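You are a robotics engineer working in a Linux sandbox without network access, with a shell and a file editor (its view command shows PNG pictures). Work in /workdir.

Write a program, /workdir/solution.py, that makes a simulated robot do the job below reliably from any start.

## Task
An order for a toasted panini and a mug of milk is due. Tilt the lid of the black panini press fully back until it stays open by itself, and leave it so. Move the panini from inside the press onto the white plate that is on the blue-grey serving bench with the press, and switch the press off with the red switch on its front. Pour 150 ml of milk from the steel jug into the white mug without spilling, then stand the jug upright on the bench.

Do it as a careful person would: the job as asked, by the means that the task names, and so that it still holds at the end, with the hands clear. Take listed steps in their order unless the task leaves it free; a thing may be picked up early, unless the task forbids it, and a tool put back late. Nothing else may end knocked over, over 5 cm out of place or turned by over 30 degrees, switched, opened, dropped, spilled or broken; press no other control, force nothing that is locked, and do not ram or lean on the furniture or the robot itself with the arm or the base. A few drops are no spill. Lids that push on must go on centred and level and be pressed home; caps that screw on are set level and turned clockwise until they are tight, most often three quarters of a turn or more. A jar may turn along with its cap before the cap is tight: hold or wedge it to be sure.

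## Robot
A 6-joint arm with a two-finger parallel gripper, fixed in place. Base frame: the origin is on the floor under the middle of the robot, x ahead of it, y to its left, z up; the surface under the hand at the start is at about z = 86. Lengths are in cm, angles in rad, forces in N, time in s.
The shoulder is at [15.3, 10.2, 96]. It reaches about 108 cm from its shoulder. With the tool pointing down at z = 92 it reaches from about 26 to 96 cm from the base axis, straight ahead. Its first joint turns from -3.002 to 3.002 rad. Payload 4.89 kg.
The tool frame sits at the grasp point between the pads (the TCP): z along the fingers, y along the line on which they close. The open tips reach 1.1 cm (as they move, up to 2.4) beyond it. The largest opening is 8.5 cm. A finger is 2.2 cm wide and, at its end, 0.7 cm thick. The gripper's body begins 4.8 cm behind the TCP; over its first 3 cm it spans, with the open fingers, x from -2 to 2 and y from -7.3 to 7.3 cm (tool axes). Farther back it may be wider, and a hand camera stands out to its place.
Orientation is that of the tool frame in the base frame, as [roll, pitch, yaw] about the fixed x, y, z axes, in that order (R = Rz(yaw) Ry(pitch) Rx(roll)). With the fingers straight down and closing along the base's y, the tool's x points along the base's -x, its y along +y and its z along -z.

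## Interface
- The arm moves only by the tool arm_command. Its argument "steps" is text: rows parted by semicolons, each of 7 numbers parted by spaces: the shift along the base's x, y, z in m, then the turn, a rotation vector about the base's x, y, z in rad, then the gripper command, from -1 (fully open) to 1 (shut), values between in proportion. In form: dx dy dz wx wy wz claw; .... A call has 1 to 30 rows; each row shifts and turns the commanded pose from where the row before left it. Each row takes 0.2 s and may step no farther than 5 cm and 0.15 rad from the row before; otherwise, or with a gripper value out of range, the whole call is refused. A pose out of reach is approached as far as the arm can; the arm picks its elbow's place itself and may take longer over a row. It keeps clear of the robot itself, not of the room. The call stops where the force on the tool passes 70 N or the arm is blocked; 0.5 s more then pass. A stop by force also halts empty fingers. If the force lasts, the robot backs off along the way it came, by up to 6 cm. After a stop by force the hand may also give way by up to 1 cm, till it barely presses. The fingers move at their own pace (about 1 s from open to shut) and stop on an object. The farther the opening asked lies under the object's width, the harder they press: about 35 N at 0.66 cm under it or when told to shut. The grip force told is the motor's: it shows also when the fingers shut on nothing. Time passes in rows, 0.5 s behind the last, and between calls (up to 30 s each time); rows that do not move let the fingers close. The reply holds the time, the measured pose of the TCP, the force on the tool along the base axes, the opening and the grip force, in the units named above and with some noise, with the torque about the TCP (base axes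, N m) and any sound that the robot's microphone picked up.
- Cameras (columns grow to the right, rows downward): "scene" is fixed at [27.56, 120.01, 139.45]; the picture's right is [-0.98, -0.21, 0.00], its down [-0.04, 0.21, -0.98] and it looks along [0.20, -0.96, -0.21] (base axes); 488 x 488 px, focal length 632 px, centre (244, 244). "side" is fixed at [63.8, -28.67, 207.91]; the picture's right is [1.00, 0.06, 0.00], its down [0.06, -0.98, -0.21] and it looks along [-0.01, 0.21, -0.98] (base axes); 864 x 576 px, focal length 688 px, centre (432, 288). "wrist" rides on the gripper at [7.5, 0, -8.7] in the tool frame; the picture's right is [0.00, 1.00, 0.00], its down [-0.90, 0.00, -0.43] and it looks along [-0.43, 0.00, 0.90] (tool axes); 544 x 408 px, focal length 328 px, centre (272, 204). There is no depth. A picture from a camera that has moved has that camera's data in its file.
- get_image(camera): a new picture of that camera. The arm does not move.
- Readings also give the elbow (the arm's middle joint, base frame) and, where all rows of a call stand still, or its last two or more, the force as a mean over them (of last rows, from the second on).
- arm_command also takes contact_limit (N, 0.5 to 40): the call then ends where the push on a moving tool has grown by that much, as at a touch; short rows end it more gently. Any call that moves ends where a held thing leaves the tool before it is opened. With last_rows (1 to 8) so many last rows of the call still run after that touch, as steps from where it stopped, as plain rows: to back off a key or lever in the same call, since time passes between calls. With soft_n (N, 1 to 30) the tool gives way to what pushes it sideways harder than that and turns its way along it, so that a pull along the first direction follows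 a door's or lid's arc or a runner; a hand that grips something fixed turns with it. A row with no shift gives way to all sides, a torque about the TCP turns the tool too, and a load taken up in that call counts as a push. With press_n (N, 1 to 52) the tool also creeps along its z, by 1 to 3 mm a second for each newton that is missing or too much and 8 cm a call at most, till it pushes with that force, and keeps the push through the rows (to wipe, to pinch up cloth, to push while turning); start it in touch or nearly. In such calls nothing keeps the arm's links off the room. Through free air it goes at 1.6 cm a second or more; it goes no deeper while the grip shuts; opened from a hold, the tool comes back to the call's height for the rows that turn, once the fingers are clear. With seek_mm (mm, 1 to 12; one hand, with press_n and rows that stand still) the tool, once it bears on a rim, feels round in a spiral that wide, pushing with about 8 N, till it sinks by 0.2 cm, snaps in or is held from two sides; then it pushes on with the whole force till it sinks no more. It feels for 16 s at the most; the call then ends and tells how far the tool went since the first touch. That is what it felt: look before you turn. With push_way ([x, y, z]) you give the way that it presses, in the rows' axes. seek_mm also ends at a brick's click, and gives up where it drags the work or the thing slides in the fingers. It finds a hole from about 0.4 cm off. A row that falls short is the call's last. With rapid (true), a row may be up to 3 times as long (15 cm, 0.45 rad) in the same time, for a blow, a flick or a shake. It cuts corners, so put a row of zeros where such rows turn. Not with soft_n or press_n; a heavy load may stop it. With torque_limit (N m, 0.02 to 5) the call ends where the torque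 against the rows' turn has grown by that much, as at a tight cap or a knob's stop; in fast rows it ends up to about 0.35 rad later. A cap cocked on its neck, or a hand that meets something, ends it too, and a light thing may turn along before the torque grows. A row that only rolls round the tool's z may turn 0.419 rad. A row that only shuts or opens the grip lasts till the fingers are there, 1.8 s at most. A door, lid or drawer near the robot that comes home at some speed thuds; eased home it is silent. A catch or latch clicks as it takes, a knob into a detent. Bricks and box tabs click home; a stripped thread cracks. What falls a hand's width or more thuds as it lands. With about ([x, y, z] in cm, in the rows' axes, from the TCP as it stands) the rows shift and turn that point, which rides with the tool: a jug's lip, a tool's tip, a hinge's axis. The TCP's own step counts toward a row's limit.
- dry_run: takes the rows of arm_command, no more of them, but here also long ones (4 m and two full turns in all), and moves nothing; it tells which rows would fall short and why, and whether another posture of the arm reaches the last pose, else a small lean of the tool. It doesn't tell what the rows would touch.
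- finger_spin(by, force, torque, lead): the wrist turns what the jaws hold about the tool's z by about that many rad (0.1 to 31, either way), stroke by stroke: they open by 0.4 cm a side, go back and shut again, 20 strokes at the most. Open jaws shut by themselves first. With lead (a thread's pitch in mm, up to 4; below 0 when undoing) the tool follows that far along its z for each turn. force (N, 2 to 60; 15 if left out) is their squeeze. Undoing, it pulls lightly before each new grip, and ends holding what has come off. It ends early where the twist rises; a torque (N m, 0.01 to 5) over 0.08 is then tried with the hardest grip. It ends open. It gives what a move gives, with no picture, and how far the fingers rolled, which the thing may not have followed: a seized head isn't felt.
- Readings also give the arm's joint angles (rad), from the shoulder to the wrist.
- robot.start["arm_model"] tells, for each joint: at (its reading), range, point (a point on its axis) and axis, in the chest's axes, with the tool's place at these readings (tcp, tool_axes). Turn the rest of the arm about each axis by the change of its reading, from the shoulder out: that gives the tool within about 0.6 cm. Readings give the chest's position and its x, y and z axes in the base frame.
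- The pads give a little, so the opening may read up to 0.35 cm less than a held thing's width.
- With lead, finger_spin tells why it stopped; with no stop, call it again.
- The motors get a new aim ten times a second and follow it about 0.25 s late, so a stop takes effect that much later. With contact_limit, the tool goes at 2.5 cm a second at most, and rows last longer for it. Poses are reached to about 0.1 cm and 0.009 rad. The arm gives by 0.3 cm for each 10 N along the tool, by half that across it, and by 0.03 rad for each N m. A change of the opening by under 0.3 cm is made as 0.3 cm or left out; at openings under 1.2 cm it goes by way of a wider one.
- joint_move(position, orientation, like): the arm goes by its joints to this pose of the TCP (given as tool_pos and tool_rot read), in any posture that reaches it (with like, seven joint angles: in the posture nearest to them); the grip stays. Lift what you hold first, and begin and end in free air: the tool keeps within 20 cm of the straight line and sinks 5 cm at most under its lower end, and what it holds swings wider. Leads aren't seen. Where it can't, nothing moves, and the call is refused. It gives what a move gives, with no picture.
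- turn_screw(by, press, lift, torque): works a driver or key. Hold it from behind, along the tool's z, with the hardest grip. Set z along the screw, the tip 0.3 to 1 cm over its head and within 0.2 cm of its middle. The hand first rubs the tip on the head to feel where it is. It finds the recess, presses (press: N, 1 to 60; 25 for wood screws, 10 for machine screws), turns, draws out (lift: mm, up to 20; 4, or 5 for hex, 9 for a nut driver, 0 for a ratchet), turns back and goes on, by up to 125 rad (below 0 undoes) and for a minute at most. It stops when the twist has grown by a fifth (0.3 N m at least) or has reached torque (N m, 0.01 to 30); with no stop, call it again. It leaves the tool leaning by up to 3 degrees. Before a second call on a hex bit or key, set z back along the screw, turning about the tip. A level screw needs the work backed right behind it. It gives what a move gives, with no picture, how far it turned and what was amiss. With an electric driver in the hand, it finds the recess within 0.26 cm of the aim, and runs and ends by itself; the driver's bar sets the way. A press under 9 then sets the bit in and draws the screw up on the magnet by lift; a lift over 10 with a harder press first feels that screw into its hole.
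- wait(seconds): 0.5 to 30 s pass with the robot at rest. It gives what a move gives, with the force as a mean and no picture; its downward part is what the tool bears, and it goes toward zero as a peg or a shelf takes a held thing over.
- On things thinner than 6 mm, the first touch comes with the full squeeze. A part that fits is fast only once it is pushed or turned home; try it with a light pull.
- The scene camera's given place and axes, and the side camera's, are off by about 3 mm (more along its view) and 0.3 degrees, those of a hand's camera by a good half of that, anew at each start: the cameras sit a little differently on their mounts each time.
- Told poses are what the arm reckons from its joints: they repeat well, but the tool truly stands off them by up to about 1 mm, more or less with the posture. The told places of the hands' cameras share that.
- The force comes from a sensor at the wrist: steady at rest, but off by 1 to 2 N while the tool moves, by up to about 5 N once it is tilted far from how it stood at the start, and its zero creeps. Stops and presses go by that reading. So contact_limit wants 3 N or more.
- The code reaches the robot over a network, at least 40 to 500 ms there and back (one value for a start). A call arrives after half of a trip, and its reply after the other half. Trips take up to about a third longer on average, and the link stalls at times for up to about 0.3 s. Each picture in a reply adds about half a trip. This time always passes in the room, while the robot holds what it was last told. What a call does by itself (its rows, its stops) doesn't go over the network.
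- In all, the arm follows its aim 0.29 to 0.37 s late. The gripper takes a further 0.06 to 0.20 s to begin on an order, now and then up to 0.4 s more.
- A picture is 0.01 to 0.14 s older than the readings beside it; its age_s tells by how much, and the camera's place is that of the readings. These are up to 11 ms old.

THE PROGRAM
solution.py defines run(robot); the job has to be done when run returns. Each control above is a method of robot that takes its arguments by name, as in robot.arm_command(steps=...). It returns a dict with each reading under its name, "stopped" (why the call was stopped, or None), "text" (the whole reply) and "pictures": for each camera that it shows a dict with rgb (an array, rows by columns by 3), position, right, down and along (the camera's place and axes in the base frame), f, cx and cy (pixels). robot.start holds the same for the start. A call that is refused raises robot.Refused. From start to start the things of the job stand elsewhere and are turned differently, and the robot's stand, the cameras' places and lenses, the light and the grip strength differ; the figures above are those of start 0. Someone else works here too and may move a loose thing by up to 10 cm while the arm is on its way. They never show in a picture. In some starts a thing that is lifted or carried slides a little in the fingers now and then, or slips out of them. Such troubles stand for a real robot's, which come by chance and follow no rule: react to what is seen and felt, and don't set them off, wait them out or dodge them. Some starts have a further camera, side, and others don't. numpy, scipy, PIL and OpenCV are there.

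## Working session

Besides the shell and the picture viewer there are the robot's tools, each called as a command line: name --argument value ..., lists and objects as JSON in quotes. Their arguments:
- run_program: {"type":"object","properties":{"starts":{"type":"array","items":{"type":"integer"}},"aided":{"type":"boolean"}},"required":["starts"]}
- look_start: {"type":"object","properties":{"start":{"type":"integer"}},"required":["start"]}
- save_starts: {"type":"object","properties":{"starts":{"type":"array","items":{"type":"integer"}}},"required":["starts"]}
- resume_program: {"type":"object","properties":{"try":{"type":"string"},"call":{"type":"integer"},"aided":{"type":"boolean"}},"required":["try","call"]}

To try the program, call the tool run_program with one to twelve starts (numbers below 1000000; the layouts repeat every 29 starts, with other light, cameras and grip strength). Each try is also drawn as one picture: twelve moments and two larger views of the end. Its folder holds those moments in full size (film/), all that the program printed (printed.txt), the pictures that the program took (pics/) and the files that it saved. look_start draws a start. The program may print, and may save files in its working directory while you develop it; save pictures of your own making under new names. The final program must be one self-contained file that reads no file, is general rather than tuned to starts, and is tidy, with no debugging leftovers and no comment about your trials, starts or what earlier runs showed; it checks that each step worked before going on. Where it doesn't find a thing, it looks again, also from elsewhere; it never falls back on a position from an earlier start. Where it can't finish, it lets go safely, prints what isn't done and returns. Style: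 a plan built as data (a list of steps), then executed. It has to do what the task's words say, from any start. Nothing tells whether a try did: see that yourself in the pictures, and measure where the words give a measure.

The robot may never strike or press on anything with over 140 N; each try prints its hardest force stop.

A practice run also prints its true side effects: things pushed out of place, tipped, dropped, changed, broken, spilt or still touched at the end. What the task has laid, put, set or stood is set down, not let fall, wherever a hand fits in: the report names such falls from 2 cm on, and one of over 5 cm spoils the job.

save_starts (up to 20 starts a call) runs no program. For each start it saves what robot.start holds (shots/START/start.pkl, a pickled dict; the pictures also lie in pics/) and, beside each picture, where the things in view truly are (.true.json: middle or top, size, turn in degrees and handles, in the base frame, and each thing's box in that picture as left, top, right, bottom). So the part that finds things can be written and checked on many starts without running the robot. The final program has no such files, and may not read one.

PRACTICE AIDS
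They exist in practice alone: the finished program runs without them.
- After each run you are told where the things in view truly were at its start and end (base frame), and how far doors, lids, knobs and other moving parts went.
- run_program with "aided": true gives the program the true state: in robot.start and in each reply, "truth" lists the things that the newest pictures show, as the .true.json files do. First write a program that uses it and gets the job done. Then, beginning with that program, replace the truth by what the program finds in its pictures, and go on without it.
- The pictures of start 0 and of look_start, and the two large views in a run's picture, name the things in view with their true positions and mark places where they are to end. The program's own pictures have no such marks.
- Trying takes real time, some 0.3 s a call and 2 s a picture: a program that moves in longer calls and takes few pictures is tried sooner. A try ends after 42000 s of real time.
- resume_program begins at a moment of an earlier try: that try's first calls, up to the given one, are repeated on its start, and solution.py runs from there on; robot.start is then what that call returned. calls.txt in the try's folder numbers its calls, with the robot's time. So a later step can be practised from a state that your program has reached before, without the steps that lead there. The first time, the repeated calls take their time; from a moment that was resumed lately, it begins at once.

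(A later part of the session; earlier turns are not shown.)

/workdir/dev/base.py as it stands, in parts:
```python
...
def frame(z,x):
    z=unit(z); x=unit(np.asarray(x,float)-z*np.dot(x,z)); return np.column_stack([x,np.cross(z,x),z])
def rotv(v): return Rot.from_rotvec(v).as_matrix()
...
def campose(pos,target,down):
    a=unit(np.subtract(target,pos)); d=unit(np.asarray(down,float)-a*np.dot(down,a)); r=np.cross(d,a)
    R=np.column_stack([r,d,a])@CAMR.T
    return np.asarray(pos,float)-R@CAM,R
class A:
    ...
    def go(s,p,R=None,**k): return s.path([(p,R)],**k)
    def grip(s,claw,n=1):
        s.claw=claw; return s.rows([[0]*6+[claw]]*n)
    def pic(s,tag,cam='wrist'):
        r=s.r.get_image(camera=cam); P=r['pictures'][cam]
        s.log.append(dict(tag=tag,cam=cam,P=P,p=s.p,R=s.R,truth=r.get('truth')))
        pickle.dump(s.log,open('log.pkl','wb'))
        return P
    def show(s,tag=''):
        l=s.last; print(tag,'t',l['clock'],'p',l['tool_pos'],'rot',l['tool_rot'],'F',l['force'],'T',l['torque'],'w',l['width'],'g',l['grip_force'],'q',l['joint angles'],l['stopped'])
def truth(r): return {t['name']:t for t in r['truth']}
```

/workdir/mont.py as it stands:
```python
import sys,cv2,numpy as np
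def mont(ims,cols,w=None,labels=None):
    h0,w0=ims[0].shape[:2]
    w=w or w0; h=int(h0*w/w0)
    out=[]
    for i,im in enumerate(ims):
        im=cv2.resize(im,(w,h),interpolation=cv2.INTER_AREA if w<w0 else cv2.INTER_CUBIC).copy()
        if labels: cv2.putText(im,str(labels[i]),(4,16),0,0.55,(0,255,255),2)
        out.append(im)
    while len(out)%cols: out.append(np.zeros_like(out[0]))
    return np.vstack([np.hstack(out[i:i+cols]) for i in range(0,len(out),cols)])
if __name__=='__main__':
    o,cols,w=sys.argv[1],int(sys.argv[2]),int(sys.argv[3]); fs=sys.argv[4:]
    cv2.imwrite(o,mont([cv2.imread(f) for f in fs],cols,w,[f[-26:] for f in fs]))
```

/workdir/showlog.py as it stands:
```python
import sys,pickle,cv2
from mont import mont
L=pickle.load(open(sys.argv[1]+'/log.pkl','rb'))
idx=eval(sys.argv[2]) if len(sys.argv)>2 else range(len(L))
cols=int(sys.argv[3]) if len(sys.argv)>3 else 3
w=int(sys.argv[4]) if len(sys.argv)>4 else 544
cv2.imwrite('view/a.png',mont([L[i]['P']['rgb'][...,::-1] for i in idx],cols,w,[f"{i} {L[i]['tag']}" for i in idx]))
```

View /workdir/view/a.png

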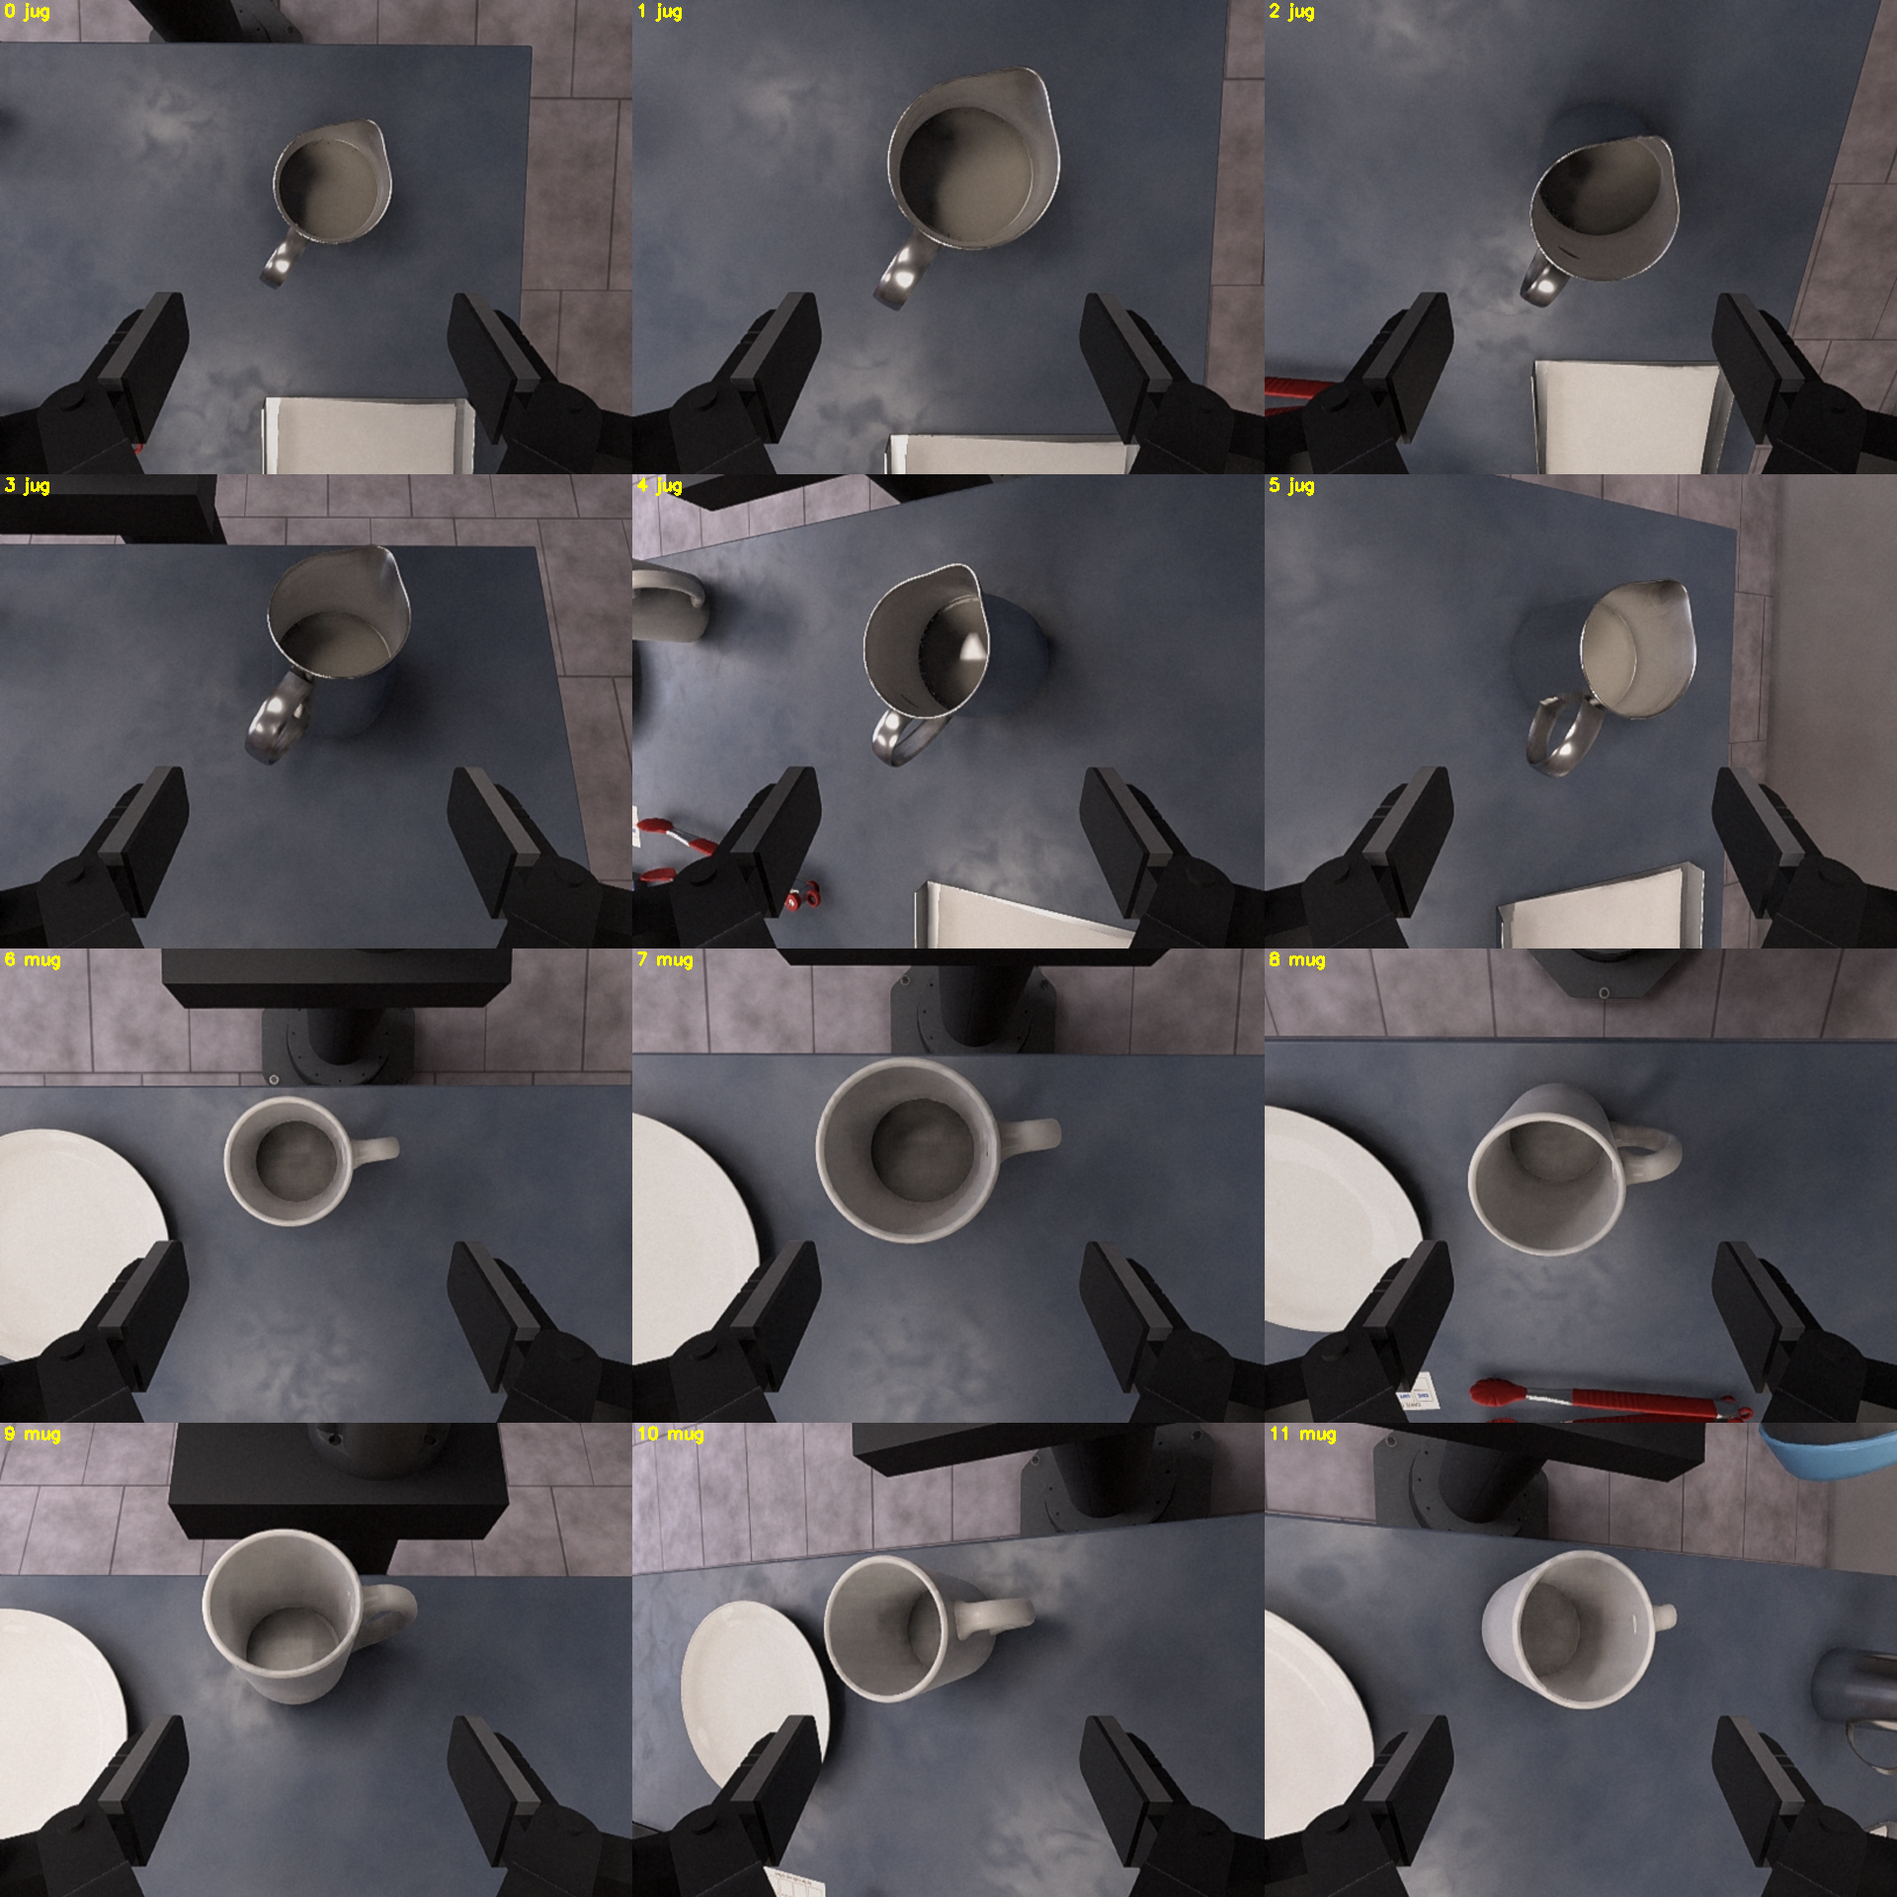

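```bash
cd /workdir; cat > dev/kin.py <<'E'
import numpy as np,pickle
from scipy.spatial.transform import Rotation as Rot
m=pickle.load(open('/workdir/shots/0/start.pkl','rb'))['arm_model']
def fk(q,m=m):
    T=np.eye(4); pts=[];ax=[]
    for a,p,u,v in zip(m['at'],m['point'],m['axis'],q):
        p=np.array(p);u=np.array(u)
        pts.append(T[:3,:3]@p+T[:3,3]+[0,0,96]); ax.append(T[:3,:3]@u)
        if np.linalg.norm(u)<.5: continue
        R=Rot.from_rotvec(u/np.linalg.norm(u)*(v-a)).as_matrix(); M=np.eye(4);M[:3,:3]=R;M[:3,3]=p-R@p
        T=T@M
    return T[:3,:3]@m['tcp']+T[:3,3]+[0,0,96],T[:3,:3]@np.array(m['tool_axes']).T,pts,ax
if __name__=='__main__':
    np.set_printoptions(precision=3,suppress=True)
    p,R,pts,ax=fk([0]*7); print(p,R); print(np.array(pts)); print(np.array(ax)); print(m['range'])
    print(fk([0.253, 0.117, 0.0, 1.543, 1.297, 1.478, 0.232])[:2])
E
python3 dev/kin.py
cat > dev/e2.py <<'E'
def run(robot):
    a=A(robot); T=truth(robot.start)
    j=np.array(T['steel milk jug']['centre']); m=np.array(T['mug']['centre'])
    piv=np.array(T['panini press lid']['pivot']); sw=np.array(T['panini press switch']['centre'])
    # views of the press
    for pos,tg in (([60,piv[1],135],[85,piv[1],90]),([70,piv[1],125],[85,piv[1],90]),([58,piv[1],120],[82,piv[1],93]),([66,sw[1],112],sw),([64,sw[1],106],sw)):
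        for dn in ([1,0,0],):
            p,R=campose(pos,tg,dn); a.go(p,R); a.show('press'); a.pic('press')
    a.go(a.p+[-5,0,15])
    # jug profile from the side
    yaw=np.radians(T['steel milk jug']['yaw'])
    R=frame([0,0,-1],[-1,0,0]); a.go([50,0,125],R)
    for az,d,h in ((yaw-np.pi/2,26,19),(yaw-np.pi/2,25,14),(yaw-np.pi/4,26,16)):
        u=np.array([np.cos(az),np.sin(az),0])
        p,R=campose(j+u*d+[0,0,h],j,-u)
        a.go(p+[0,0,6],R); a.go(p,R); a.show('jug'); a.pic('jug')
    for k in range(8):
        r=robot.wait(seconds=4); print(r['clock'],r['mean force'],r['torque'])
E
cat dev/base.py dev/e2.py > solution.py
```

```text
[ 15.997  37.608 177.708] [[-1.  0.  0.]
 [ 0. -0.  1.]
 [ 0.  1.  0.]]
[[  6.      0.     96.   ]
 [  6.005  13.801  96.   ]
 [  6.005  13.801  96.   ]
 [  6.      0.699 138.5  ]
 [  5.992   0.706 177.7  ]
 [  5.993  13.403 177.7  ]
 [ 15.998  23.408 177.698]]
[[ 0.  0.  1.]
 [ 0.  1.  0.]
 [ 0.  0.  0.]
 [ 0.  1.  0.]
 [-0. -1.  0.]
 [-1.  0. -0.]
 [ 0.  1.  0.]]
[[-2.96706, 2.96706], [-1.65806, 1.95477], [0.0, 0.0], [0.03491, 2.86234], [-1.15192, 4.76475], [-2.96706, 2.96706], [-3.05433, 3.05433]]
(array([ 45.46 ,  26.368, 108.643]), array([[-0.931, -0.003, -0.365],
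       [-0.004,  1.   ,  0.001],
       [ 0.365,  0.003, -0.931]]))
```

run_program --starts '[0]' --aided true

```text
start 0: the program ran to its end; ended at 63 s after 29 calls; force stops 0; side effects: none; picture: runs/004_start0/film.png
truly, at the start (base frame, cm): panini press lid middle [90.4, -2.0, 97.9], turned to 11.5 degrees (shut 0.0, open 100.0); cheese panini middle [88.0, -2.0, 93.6], turned 0.0 degrees; side plate middle [41.2, -28.4, 87.0], turned 139.0 degrees; panini press switch middle [77.9, -13.0, 88.7], turned to 7.0 degrees (shut -7.0, open 7.0); steel milk jug middle [41.7, 26.3, 91.5], turned -33.0 degrees; mug middle [33.7, -6.2, 90.7], turned 98.0 degrees; serving bench top [70.0, -53.3, 86.0], turned -90.0 degrees
truly, at the end (base frame, cm): panini press lid middle [90.4, -2.0, 97.9], turned to 11.5 degrees (shut 0.0, open 100.0); cheese panini middle [88.0, -2.0, 93.7], turned 0.0 degrees; side plate middle [41.2, -28.4, 87.0], turned 139.0 degrees; panini press switch middle [77.9, -13.0, 88.7], turned to 7.0 degrees (shut -7.0, open 7.0); steel milk jug middle [41.7, 26.3, 91.5], turned -33.0 degrees; mug middle [33.7, -6.2, 90.7], turned 98.0 degrees; tongs middle [64.0, -3.6, 87.5], turned -90.0 degrees; paper napkin middle [67.1, 30.8, 86.4], its own corners [[59.5, 39.2, 86.4], [58.7, 23.2, 86.4], [74.7, 22.4, 86.4], [75.5, 38.4, 86.4]], 100% lying open; paper napkin middle [67.4, 31.2, 86.3], its own corners [[59.3, 39.0, 86.3], [59.5, 23.0, 86.3], [75.5, 23.3, 86.3], [75.3, 39.3, 86.3]], 100% lying open; paper napkin middle [67.7, 30.8, 86.2], its own corners [[60.0, 39.1, 86.2], [59.4, 23.1, 86.2], [75.4, 22.5, 86.2], [76.0, 38.5, 86.2]], 100% lying open; paper napkin middle [68.0, 31.2, 86.2], its own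 corners [[59.7, 38.9, 86.2], [60.3, 22.9, 86.2], [76.3, 23.5, 86.2], [75.7, 39.5, 86.2]], 100% lying open; napkin tray middle [68.0, 31.0, 87.1], turned -90.0 degrees; loyalty card middle [61.5, -25.5, 86.0], turned -87.0 degrees
truly, parts that move: panini press lid turns from 0 (shut) to 100 (open) degrees: 11.5 at the start, 11 to 11.5 on the way, 11.5 at the end; panini press switch turns from -7 (shut) to 7 (open) degrees: 7 at the start, 7 to 7 on the way, 7 at the end; spray bottle trigger turns from 0 (shut) to 20 (open) degrees: -0 at the start, -0 to -0 on the way, -0 at the end
press t 2.5 p [68.0, -1.98, 126.77] rot [-3.14, 0.059, 3.138] F [-0.4, -0.2, 0.3] T [0.05, -0.12, -0.01] w 8.51 g 0.1 q [-0.255, 0.295, 0.0, 0.92, 1.272, 1.559, -0.251] None
press t 4.5 p [77.19, -2.01, 115.96] rot [3.141, -0.038, -3.138] F [0.1, -0.2, 0.4] T [0.03, -0.02, 0.0] w 8.51 g 0.0 q [-0.215, 0.56, 0.0, 0.791, 1.314, 1.578, -0.218] None
press t 6.4 p [67.58, -2.07, 113.78] rot [3.138, 0.284, -3.138] F [-0.4, 0.7, 0.4] T [-0.08, -0.04, -0.04] w 8.51 g 0.0 q [-0.286, 0.106, 0.0, 1.566, 1.944, 1.487, -0.279] None
press t 8.6 p [73.76, -13.05, 103.53] rot [-3.14, 0.028, -3.141] F [-0.5, 0.0, 0.3] T [0.0, -0.08, 0.04] w 8.51 g 0.0 q [-0.389, 0.449, 0.0, 1.299, 1.773, 1.562, -0.389] None
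press t 10.1 p [73.31, -12.62, 101.77] rot [3.087, 0.26, 3.133] F [-2.3, 7.3, 48.4] T [2.05, -0.24, 0.28] w 8.66 g 3.4 q [-0.438, 0.351, 0.0, 1.559, 2.124, 1.414, -0.421] None
jug t 18.4 p [33.33, 13.43, 106.38] rot [3.14, 0.492, -2.141] F [-0.7, 0.6, 0.7] T [-0.11, -0.11, -0.03] w 8.51 g 0.1 q [-0.496, -0.859, 0.0, 2.339, 1.518, 1.08, -1.487] None
jug t 21.2 p [34.18, 14.7, 102.78] rot [3.138, 0.621, -2.149] F [-0.6, 0.2, 0.9] T [-0.07, -0.05, -0.02] w 8.51 g 0.0 q [-0.562, -0.901, 0.0, 2.471, 1.578, 0.949, -1.553] None
jug t 25.0 p [44.74, 11.61, 104.33] rot [3.141, 0.576, -1.358] F [0.5, 0.0, 0.5] T [-0.04, 0.02, 0.05] w 8.51 g 0.1 q [-0.36, -0.19, 0.0, 2.014, 1.485, 1.096, -2.225] None
29.9 [0.58, -0.02, 0.59] [-0.01, 0.01, 0.05]
34.7 [0.59, -0.02, 0.56] [-0.02, 0.05, 0.07]
39.3 [0.6, 0.02, 0.58] [-0.04, -0.01, 0.03]
44.0 [0.6, -0.04, 0.6] [-0.06, 0.03, 0.07]
48.7 [0.62, -0.09, 0.63] [-0.03, 0.02, 0.05]
53.4 [0.62, -0.07, 0.63] [-0.05, 0.04, 0.09]
58.1 [0.6, -0.08, 0.6] [-0.04, -0.01, 0.06]
62.8 [0.62, -0.08, 0.63] [-0.04, 0.03, 0.06]
```

```bash
cd /workdir; python3 showlog.py runs/004_start0 '[0,1,2,3,4,5,6,7]' 3 640
```

```text
(no output)
```

View /workdir/view/a.png

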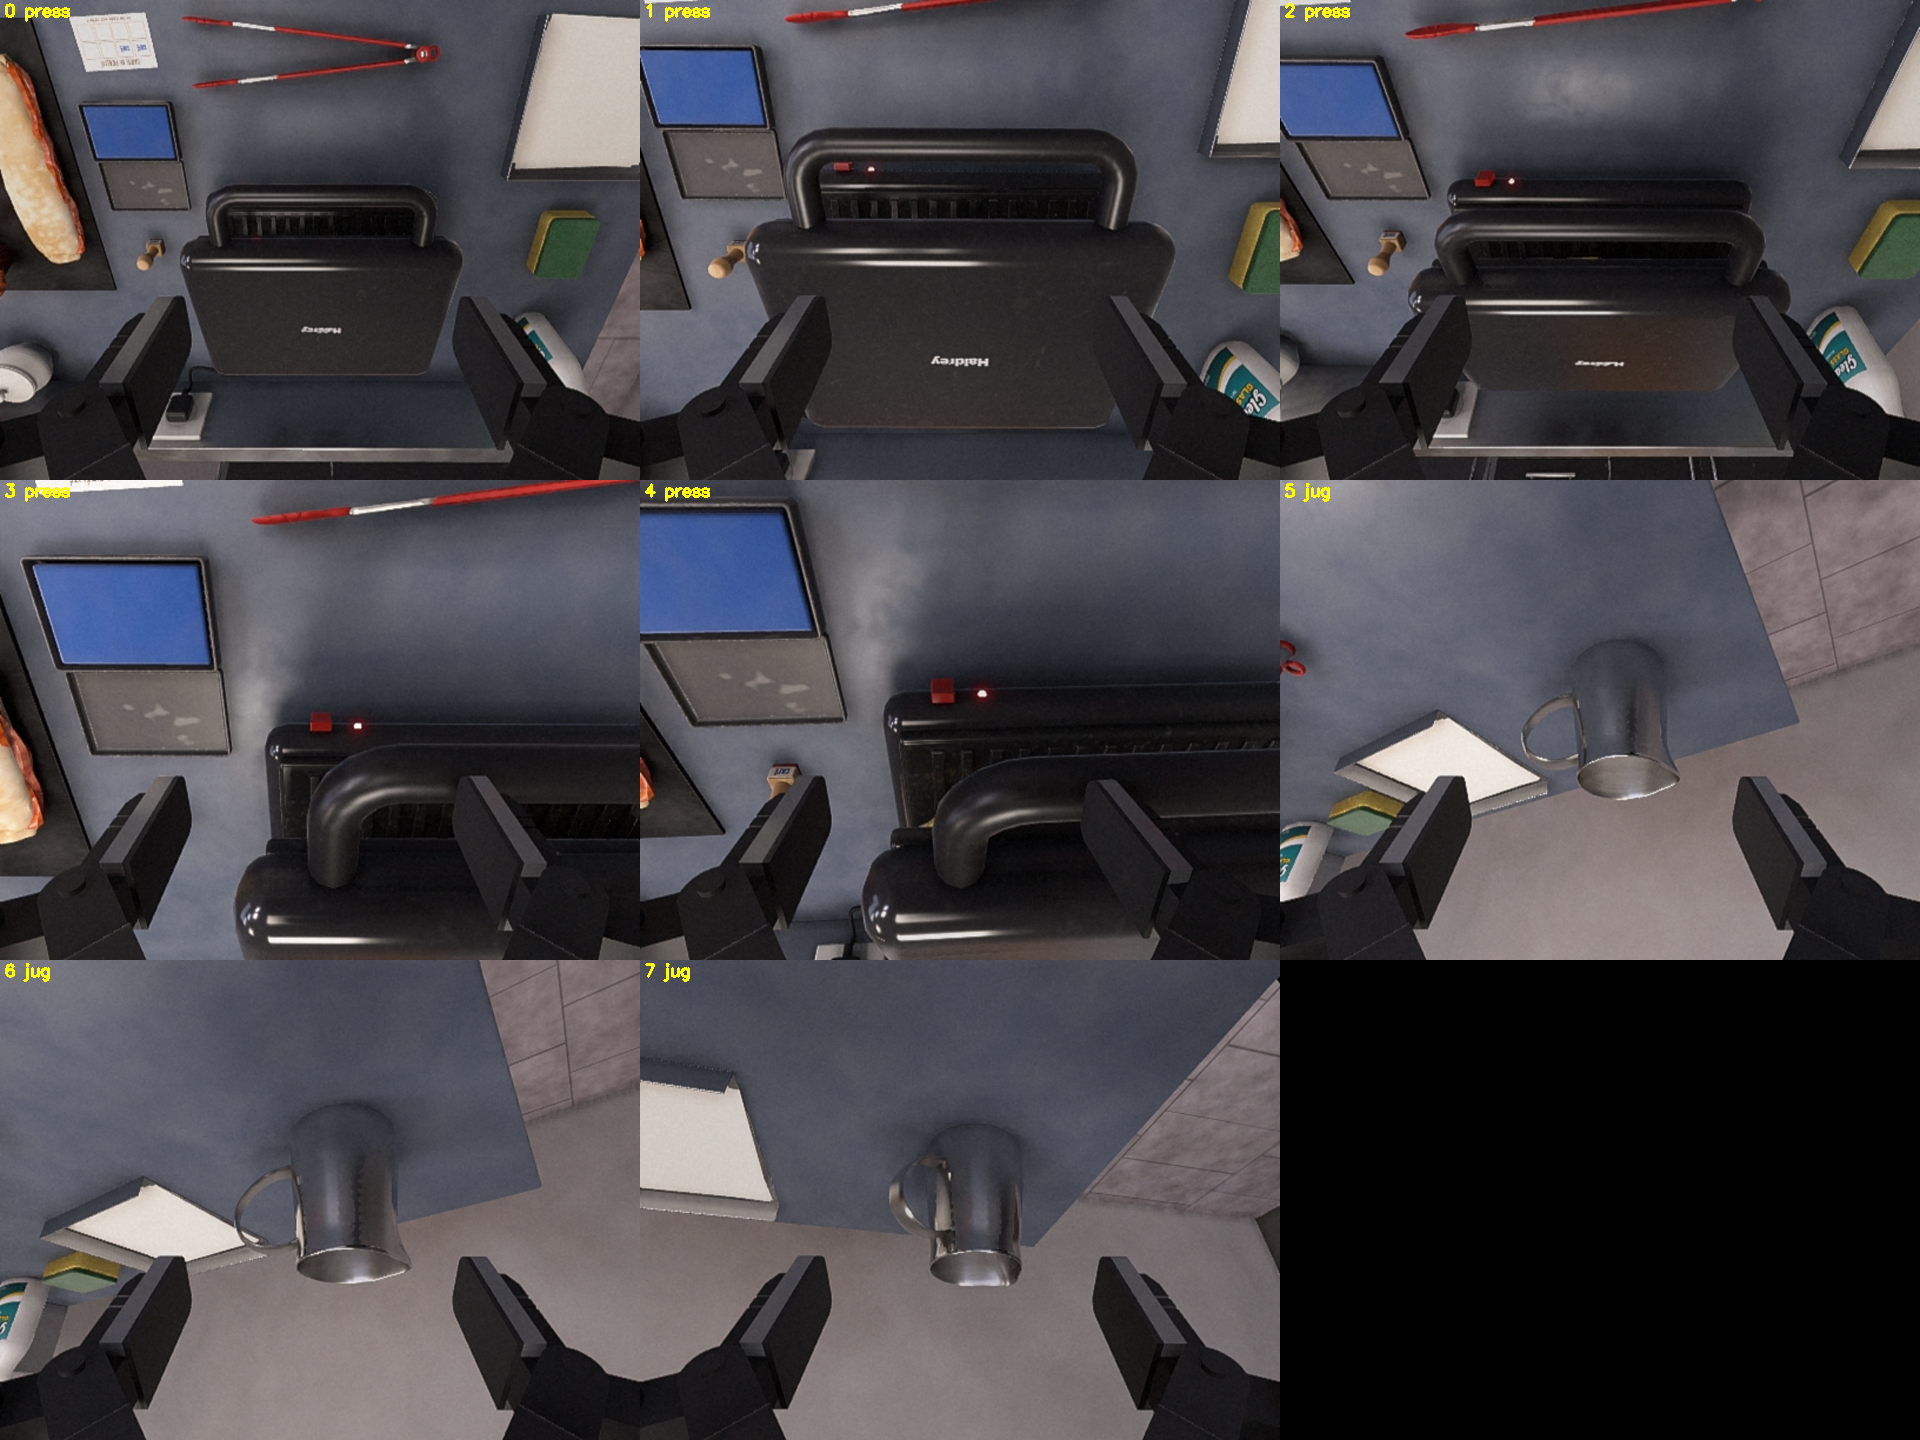

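```bash
cd /workdir; cat > tools.py <<'E'
import numpy as np,cv2,pickle
def proj(P,X):
    d=np.asarray(X,float)-P['position']; z=d@P['along']
    return np.stack([P['cx']+P['f']*(d@P['right'])/z,P['cy']+P['f']*(d@P['down'])/z],-1)
def ray(P,u,v): return P['along']+P['right']*(u-P['cx'])/P['f']+P['down']*(v-P['cy'])/P['f']
def onz(P,u,v,z):
    r=ray(P,u,v); return P['position']+r*(z-P['position'][2])/r[2]
def plane(P,o,ex,ey,xr,yr,s=40,grid=True,gain=1):
    xs=np.arange(xr[0],xr[1],1/s); ys=np.arange(yr[1],yr[0],-1/s)
    X=np.asarray(o,float)+xs[None,:,None]*np.asarray(ex,float)+ys[:,None,None]*np.asarray(ey,float)
    uv=proj(P,X).astype(np.float32)-.5
    im=cv2.remap(P['rgb'][...,::-1].copy(),uv[...,0],uv[...,1],cv2.INTER_CUBIC)
    im=np.clip(im*float(gain),0,255).astype(np.uint8)
    if grid:
        for x in range(int(np.ceil(xr[0])),int(xr[1])+1):
            for y in range(int(np.ceil(yr[0])),int(yr[1])+1):
                cv2.circle(im,(int((x-xr[0])*s),int((yr[1]-y)*s)),2 if x==0 or y==0 else 1,(0,255,0) if x%5 and y%5 else (0,0,255),-1)
    return im
def load(r): return pickle.load(open(f'runs/{r}/log.pkl','rb'))
E
python3 - <<'E'
from tools import *
L=load('003_start0'); M=load('004_start0')
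y=np.radians(-33); ex=np.array([np.cos(y),np.sin(y),0]); ey=np.array([-ex[1],ex[0],0]); ez=np.array([0,0,1.])
o=np.array([41.7,26.3,97])
a=[plane(L[i]['P'],o,ex,ey,(-8,8),(-6,6),gain=1.5) for i in (1,2,4)]
b=[plane(M[i]['P'],o-[0,0,11],ex,ez,(-8,8),(-2,13),gain=1.8) for i in (5,6)]
y=np.radians(98); ex=np.array([np.cos(y),np.sin(y),0]); ey=np.array([-ex[1],ex[0],0]);o=np.array([33.7,-6.2,95.5])
b.append(plane(L[7]['P'],o,ex,ey,(-8,8),(-7.5,7.5),gain=1.3))
cv2.imwrite('view/a.png',np.vstack([np.hstack(a),np.hstack(b)]))
E
```

```text
(no output)
```

View /workdir/view/a.png

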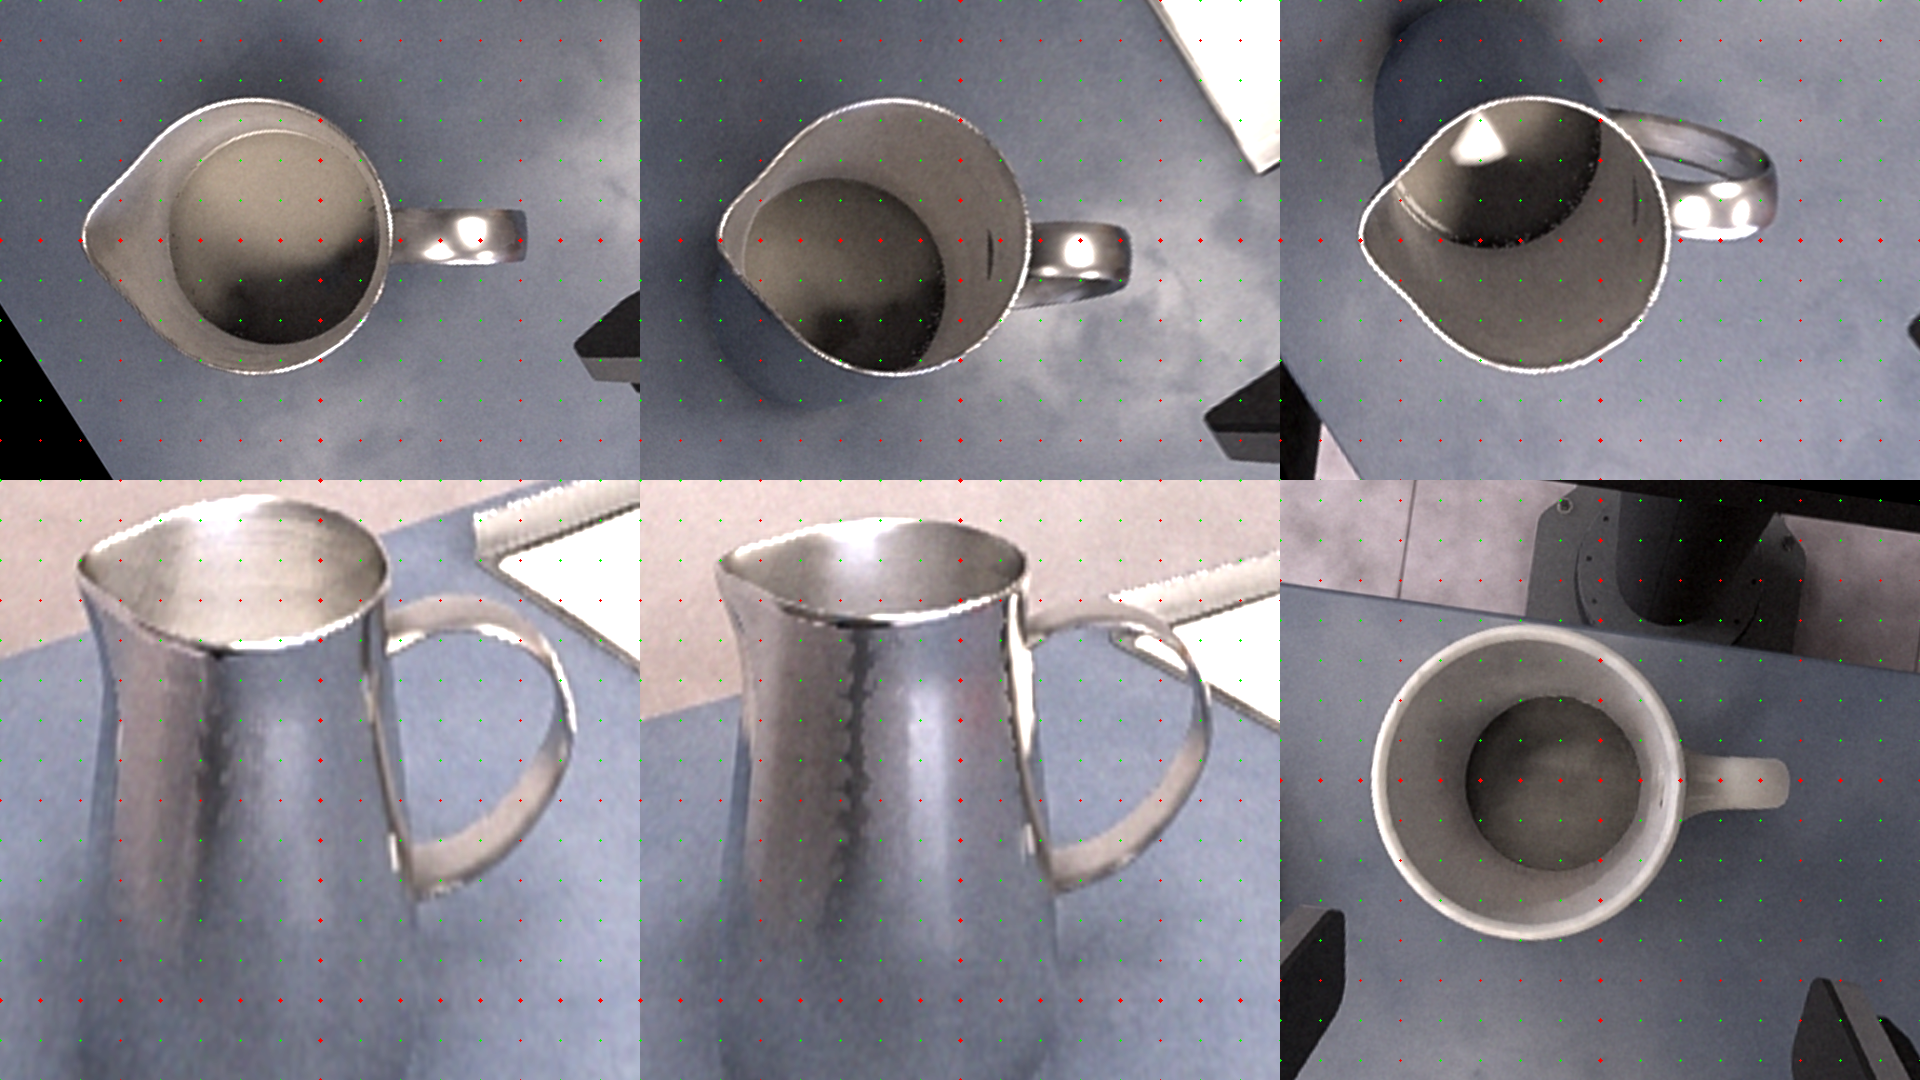

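```bash
cd /workdir; cat >> dev/base.py <<'E'
R0=np.array([[-1,0,0],[0,0,1],[0,1,0.]])
def ik(p,R):
    W=np.asarray(p,float)-24.2*R[:,2]-[6,0,96]; rho=np.hypot(W[0],W[1])
    if rho<13.5: return None
    q1=np.arctan2(W[1],W[0])-np.arcsin(13.4/rho); Q=rotv([0,0,-q1])@R; z=Q[:,2]
    q5=np.arccos(z[1]); a=np.arctan2(-z[0],-z[2])
    r=np.sqrt(rho**2-13.4**2)-10*np.cos(a); h=W[2]+10*np.sin(a)
    c=(r*r+h*h-42.5**2-39.2**2)/(2*42.5*39.2)
    if abs(c)>1: return None
    q3=np.arccos(c); q2=np.arctan2(r,h)-np.arctan2(39.2*np.sin(q3),42.5+39.2*c)
    M=rotv([q5,0,0])@rotv([0,-a,0])@Q@R0.T
    return np.array([q1,q2,q3,q2+q3-a,q5,np.arctan2(M[0,2],M[0,0])])
E
cat > dev/e3.py <<'E'
def run(robot):
    a=A(robot); T=truth(robot.start)
    piv=np.array(T['panini press lid']['pivot']); sw=np.array(T['panini press switch']['centre'])
    print(ik(a.p,a.R),a.last['joint angles'])
    p,R=campose(piv+[-25,-42,17],piv+[-23,0,3],[0,1,0]); print(ik(p,R))
    a.go(p+[0,0,10],R); a.go(p,R); a.show('side'); a.pic('side')
    a.go(p+[0,0,15],R)
    def lid(psi,pitch,r=30.1,back=0):
        psi,pitch=np.radians([psi,pitch]); z=np.array([np.cos(pitch),0,-np.sin(pitch)])
        return piv+r*np.array([-np.cos(psi),0,np.sin(psi)])-back*z,frame(z,[0,-1,0])
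    a.go(*lid(14.2,45,back=15)); a.go(*lid(14.2,45,back=7),claw=0.0); a.show('pre'); a.pic('pre'); a.pic('pre','scene')
    a.go(*lid(14.2,45),contact_limit=8); a.show('in'); a.pic('in');a.pic('in','scene')
    a.grip(1); a.show('shut'); w=a.last['width']
    a.grip(1-2*(w+.7)/8.5); a.show('cage')
    for psi in (17,20,30,40,50,60,70,75):
        a.go(*lid(psi,45 if psi<65 else 40),step=1.5,still=2); a.show(psi); print(truth(a.last).get('panini press lid',{}).get('now'))
    a.pic('75','scene'); a.pic('75')
    a.grip(1-2*(w-.2)/8.5); a.show('grip')
    for psi,pt in ((80,35),(85,30),(90,25),(95,15),(100,10),(102,8)):
        print(ik(*lid(psi,pt,back=.5)))
        a.go(*lid(psi,pt,back=.5),step=1,turn=.05,still=2); a.show(psi); a.pic(str(psi),'scene'); print(a.log[-1]['truth'][0])
    a.grip(1-2*(w+1.)/8.5); a.show('rel'); a.pic('rel')
    a.go(*lid(102,8,back=8)); a.show('out'); a.pic('out'); print(a.log[-1]['truth'][0])
    p,R=campose(piv+[-27,0,32],piv+[-15,0,0],[1,0,0]); a.go(p+[-8,0,5],R,claw=-1); a.go(p,R); a.show(); a.pic('panini')
E
cat dev/base.py dev/e3.py > solution.py
```

```text
(no output)
```

run_program --starts '[0]' --aided true

```text
start 0: the program ran to its end; ended at 62 s after 43 calls; force stops 0; side effects: none; picture: runs/005_start0/film.png
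truly, at the start (base frame, cm): panini press lid middle [90.4, -2.0, 97.9], turned to 11.5 degrees (shut 0.0, open 100.0); cheese panini middle [88.0, -2.0, 93.6], turned 0.0 degrees; side plate middle [41.2, -28.4, 87.0], turned 139.0 degrees; panini press switch middle [77.9, -13.0, 88.7], turned to 7.0 degrees (shut -7.0, open 7.0); steel milk jug middle [41.7, 26.3, 91.5], turned -33.0 degrees; mug middle [33.7, -6.2, 90.7], turned 98.0 degrees; serving bench top [70.0, -53.3, 86.0], turned -90.0 degrees
truly, at the end (base frame, cm): panini press lid middle [107.8, -2.0, 106.1], turned to 100.0 degrees (shut 0.0, open 100.0); cheese panini middle [88.0, -2.0, 93.7], turned 0.0 degrees; side plate middle [41.2, -28.4, 87.0], turned 139.0 degrees; panini press switch middle [77.9, -13.0, 88.7], turned to 7.0 degrees (shut -7.0, open 7.0); steel milk jug middle [41.7, 26.3, 91.5], turned -33.0 degrees; mug middle [33.7, -6.2, 90.7], turned 98.0 degrees; panini press middle [91.6, -2.0, 89.4], turned -90.0 degrees; tongs middle [64.0, -3.6, 87.5], turned -90.0 degrees; rubber stamp middle [88.0, -26.0, 88.8], turned -90.0 degrees; ink pad middle [75.0, -25.5, 86.8], turned -90.0 degrees; spray bottle trigger middle [101.3, 32.0, 108.5], turned to -0.0 degrees (shut 0.0, open 20.0); panini press cord middle [111.1, -17.4, 86.9]; loyalty card middle [61.5, -25.5, 86.0], turned -87.0 degrees; sponge middle [87.0, 32.0, 87.6]; panini press plug middle [115.3, -25.0, 93.5], turned -90.0 degrees
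truly, parts that move: panini press lid turns from 0 (shut) to 100 (open) degrees: 11.5 at the start, 11.5 to 100 on the way, 100 at the end; panini press switch turns from -7 (shut) to 7 (open) degrees: 7 at the start, 7 to 7 on the way, 7 at the end; spray bottle trigger turns from 0 (shut) to 20 (open) degrees: -0 at the start, -0 to -0 on the way, -0 at the end
': 'panini press lid', 'centre': [104.8, -2.0, 106.8], 'handles': [[103.3, -2.0, 123.3]], 'moves': 'turns', 'axis': [0.0, 1.0, 0.0], 'pivot': [103.3, -2.0, 93.1], 'now': 87.2, 'shut_open': [0.0, 100.0]}
[-0.20331464  0.89503701  0.74598458  2.94476835  1.37450151 -1.62410474]
STOP stopped in row 6: the held thing left the tool; the commanded pose is now the measured one
95 t 45.5 p [105.44, -2.0, 123.27] rot [-1.838, 0.002, -1.571] F [-3.4, 1.3, -13.5] T [-0.01, -0.08, -0.23] w 2.17 g 19.3 q [-0.204, 0.892, 0.0, 0.747, 2.937, 1.374, -1.625] stopped in row 6: the held thing left the tool; the commanded pose is now the measured one
{'name': 'panini press lid', 'centre': [106.2, -2.0, 106.6], 'handles': [[106.3, -2.0, 123.1]], 'moves': 'turns', 'axis': [0.0, 1.0, 0.0], 'pivot': [103.4, -2.0, 93.1], 'now': 92.9, 'shut_open': [0.0, 100.0]}
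[-0.19771312  1.01576501  0.58581481  2.99444751  1.37612575 -1.60556929]
100 t 48.2 p [107.98, -2.03, 122.82] rot [-1.744, 0.002, -1.571] F [-4.2, 3.2, -13.0] T [0.08, -0.11, -0.19] w 2.17 g 19.8 q [-0.199, 1.012, 0.0, 0.593, 3.0, 1.375, -1.604] None
{'name': 'panini press lid', 'centre': [107.4, -2.0, 106.3], 'handles': [[109.0, -2.0, 122.7]], 'moves': 'turns', 'axis': [0.0, 1.0, 0.0], 'pivot': [103.4, -2.0, 93.1], 'now': 98.2, 'shut_open': [0.0, 100.0]}
[-0.19545457  1.07403476  0.50119525  3.00372593  1.37726814 -1.59834315]
102 t 50.1 p [108.88, -2.03, 122.61] rot [-1.723, 0.0, -1.574] F [-10.7, 2.1, -15.1] T [0.22, 0.17, -0.36] w 2.17 g 19.8 q [-0.195, 1.059, 0.0, 0.522, 2.997, 1.382, -1.599] None
{'name': 'panini press lid', 'centre': [107.8, -2.0, 106.1], 'handles': [[110.0, -2.0, 122.5]], 'moves': 'turns', 'axis': [0.0, 1.0, 0.0], 'pivot': [103.4, -2.0, 93.1], 'now': 100.0, 'shut_open': [0.0, 100.0]}
rel t 53.6 p [108.83, -2.0, 122.58] rot [-1.71, -0.007, -1.573] F [-3.3, 1.9, 0.5] T [0.01, -0.1, -0.2] w 3.15 g 0.0 q [-0.195, 1.063, 0.0, 0.524, 3.014, 1.379, -1.604] None
out t 55.2 p [101.85, -1.92, 123.63] rot [-1.711, 0.002, -1.564] F [-3.0, 1.9, 0.0] T [-0.04, -0.13, -0.21] w 3.15 g 0.1 q [-0.216, 0.813, 0.0, 0.963, 3.206, 1.349, -1.6] None
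{'name': 'panini press lid', 'centre': [107.8, -2.0, 106.1], 'handles': [[110.0, -2.0, 122.5]], 'moves': 'turns', 'axis': [0.0, 1.0, 0.0], 'pivot': [103.4, -2.0, 93.1], 'now': 100.0, 'shut_open': [0.0, 100.0]}
 t 61.4 p [83.02, -2.04, 115.68] rot [3.14, -0.091, 3.14] F [-0.2, -0.2, 0.4] T [0.03, -0.05, 0.03] w 8.51 g 0.1 q [-0.197, 0.916, 0.0, 0.154, 0.981, 1.587, -0.194] None
```

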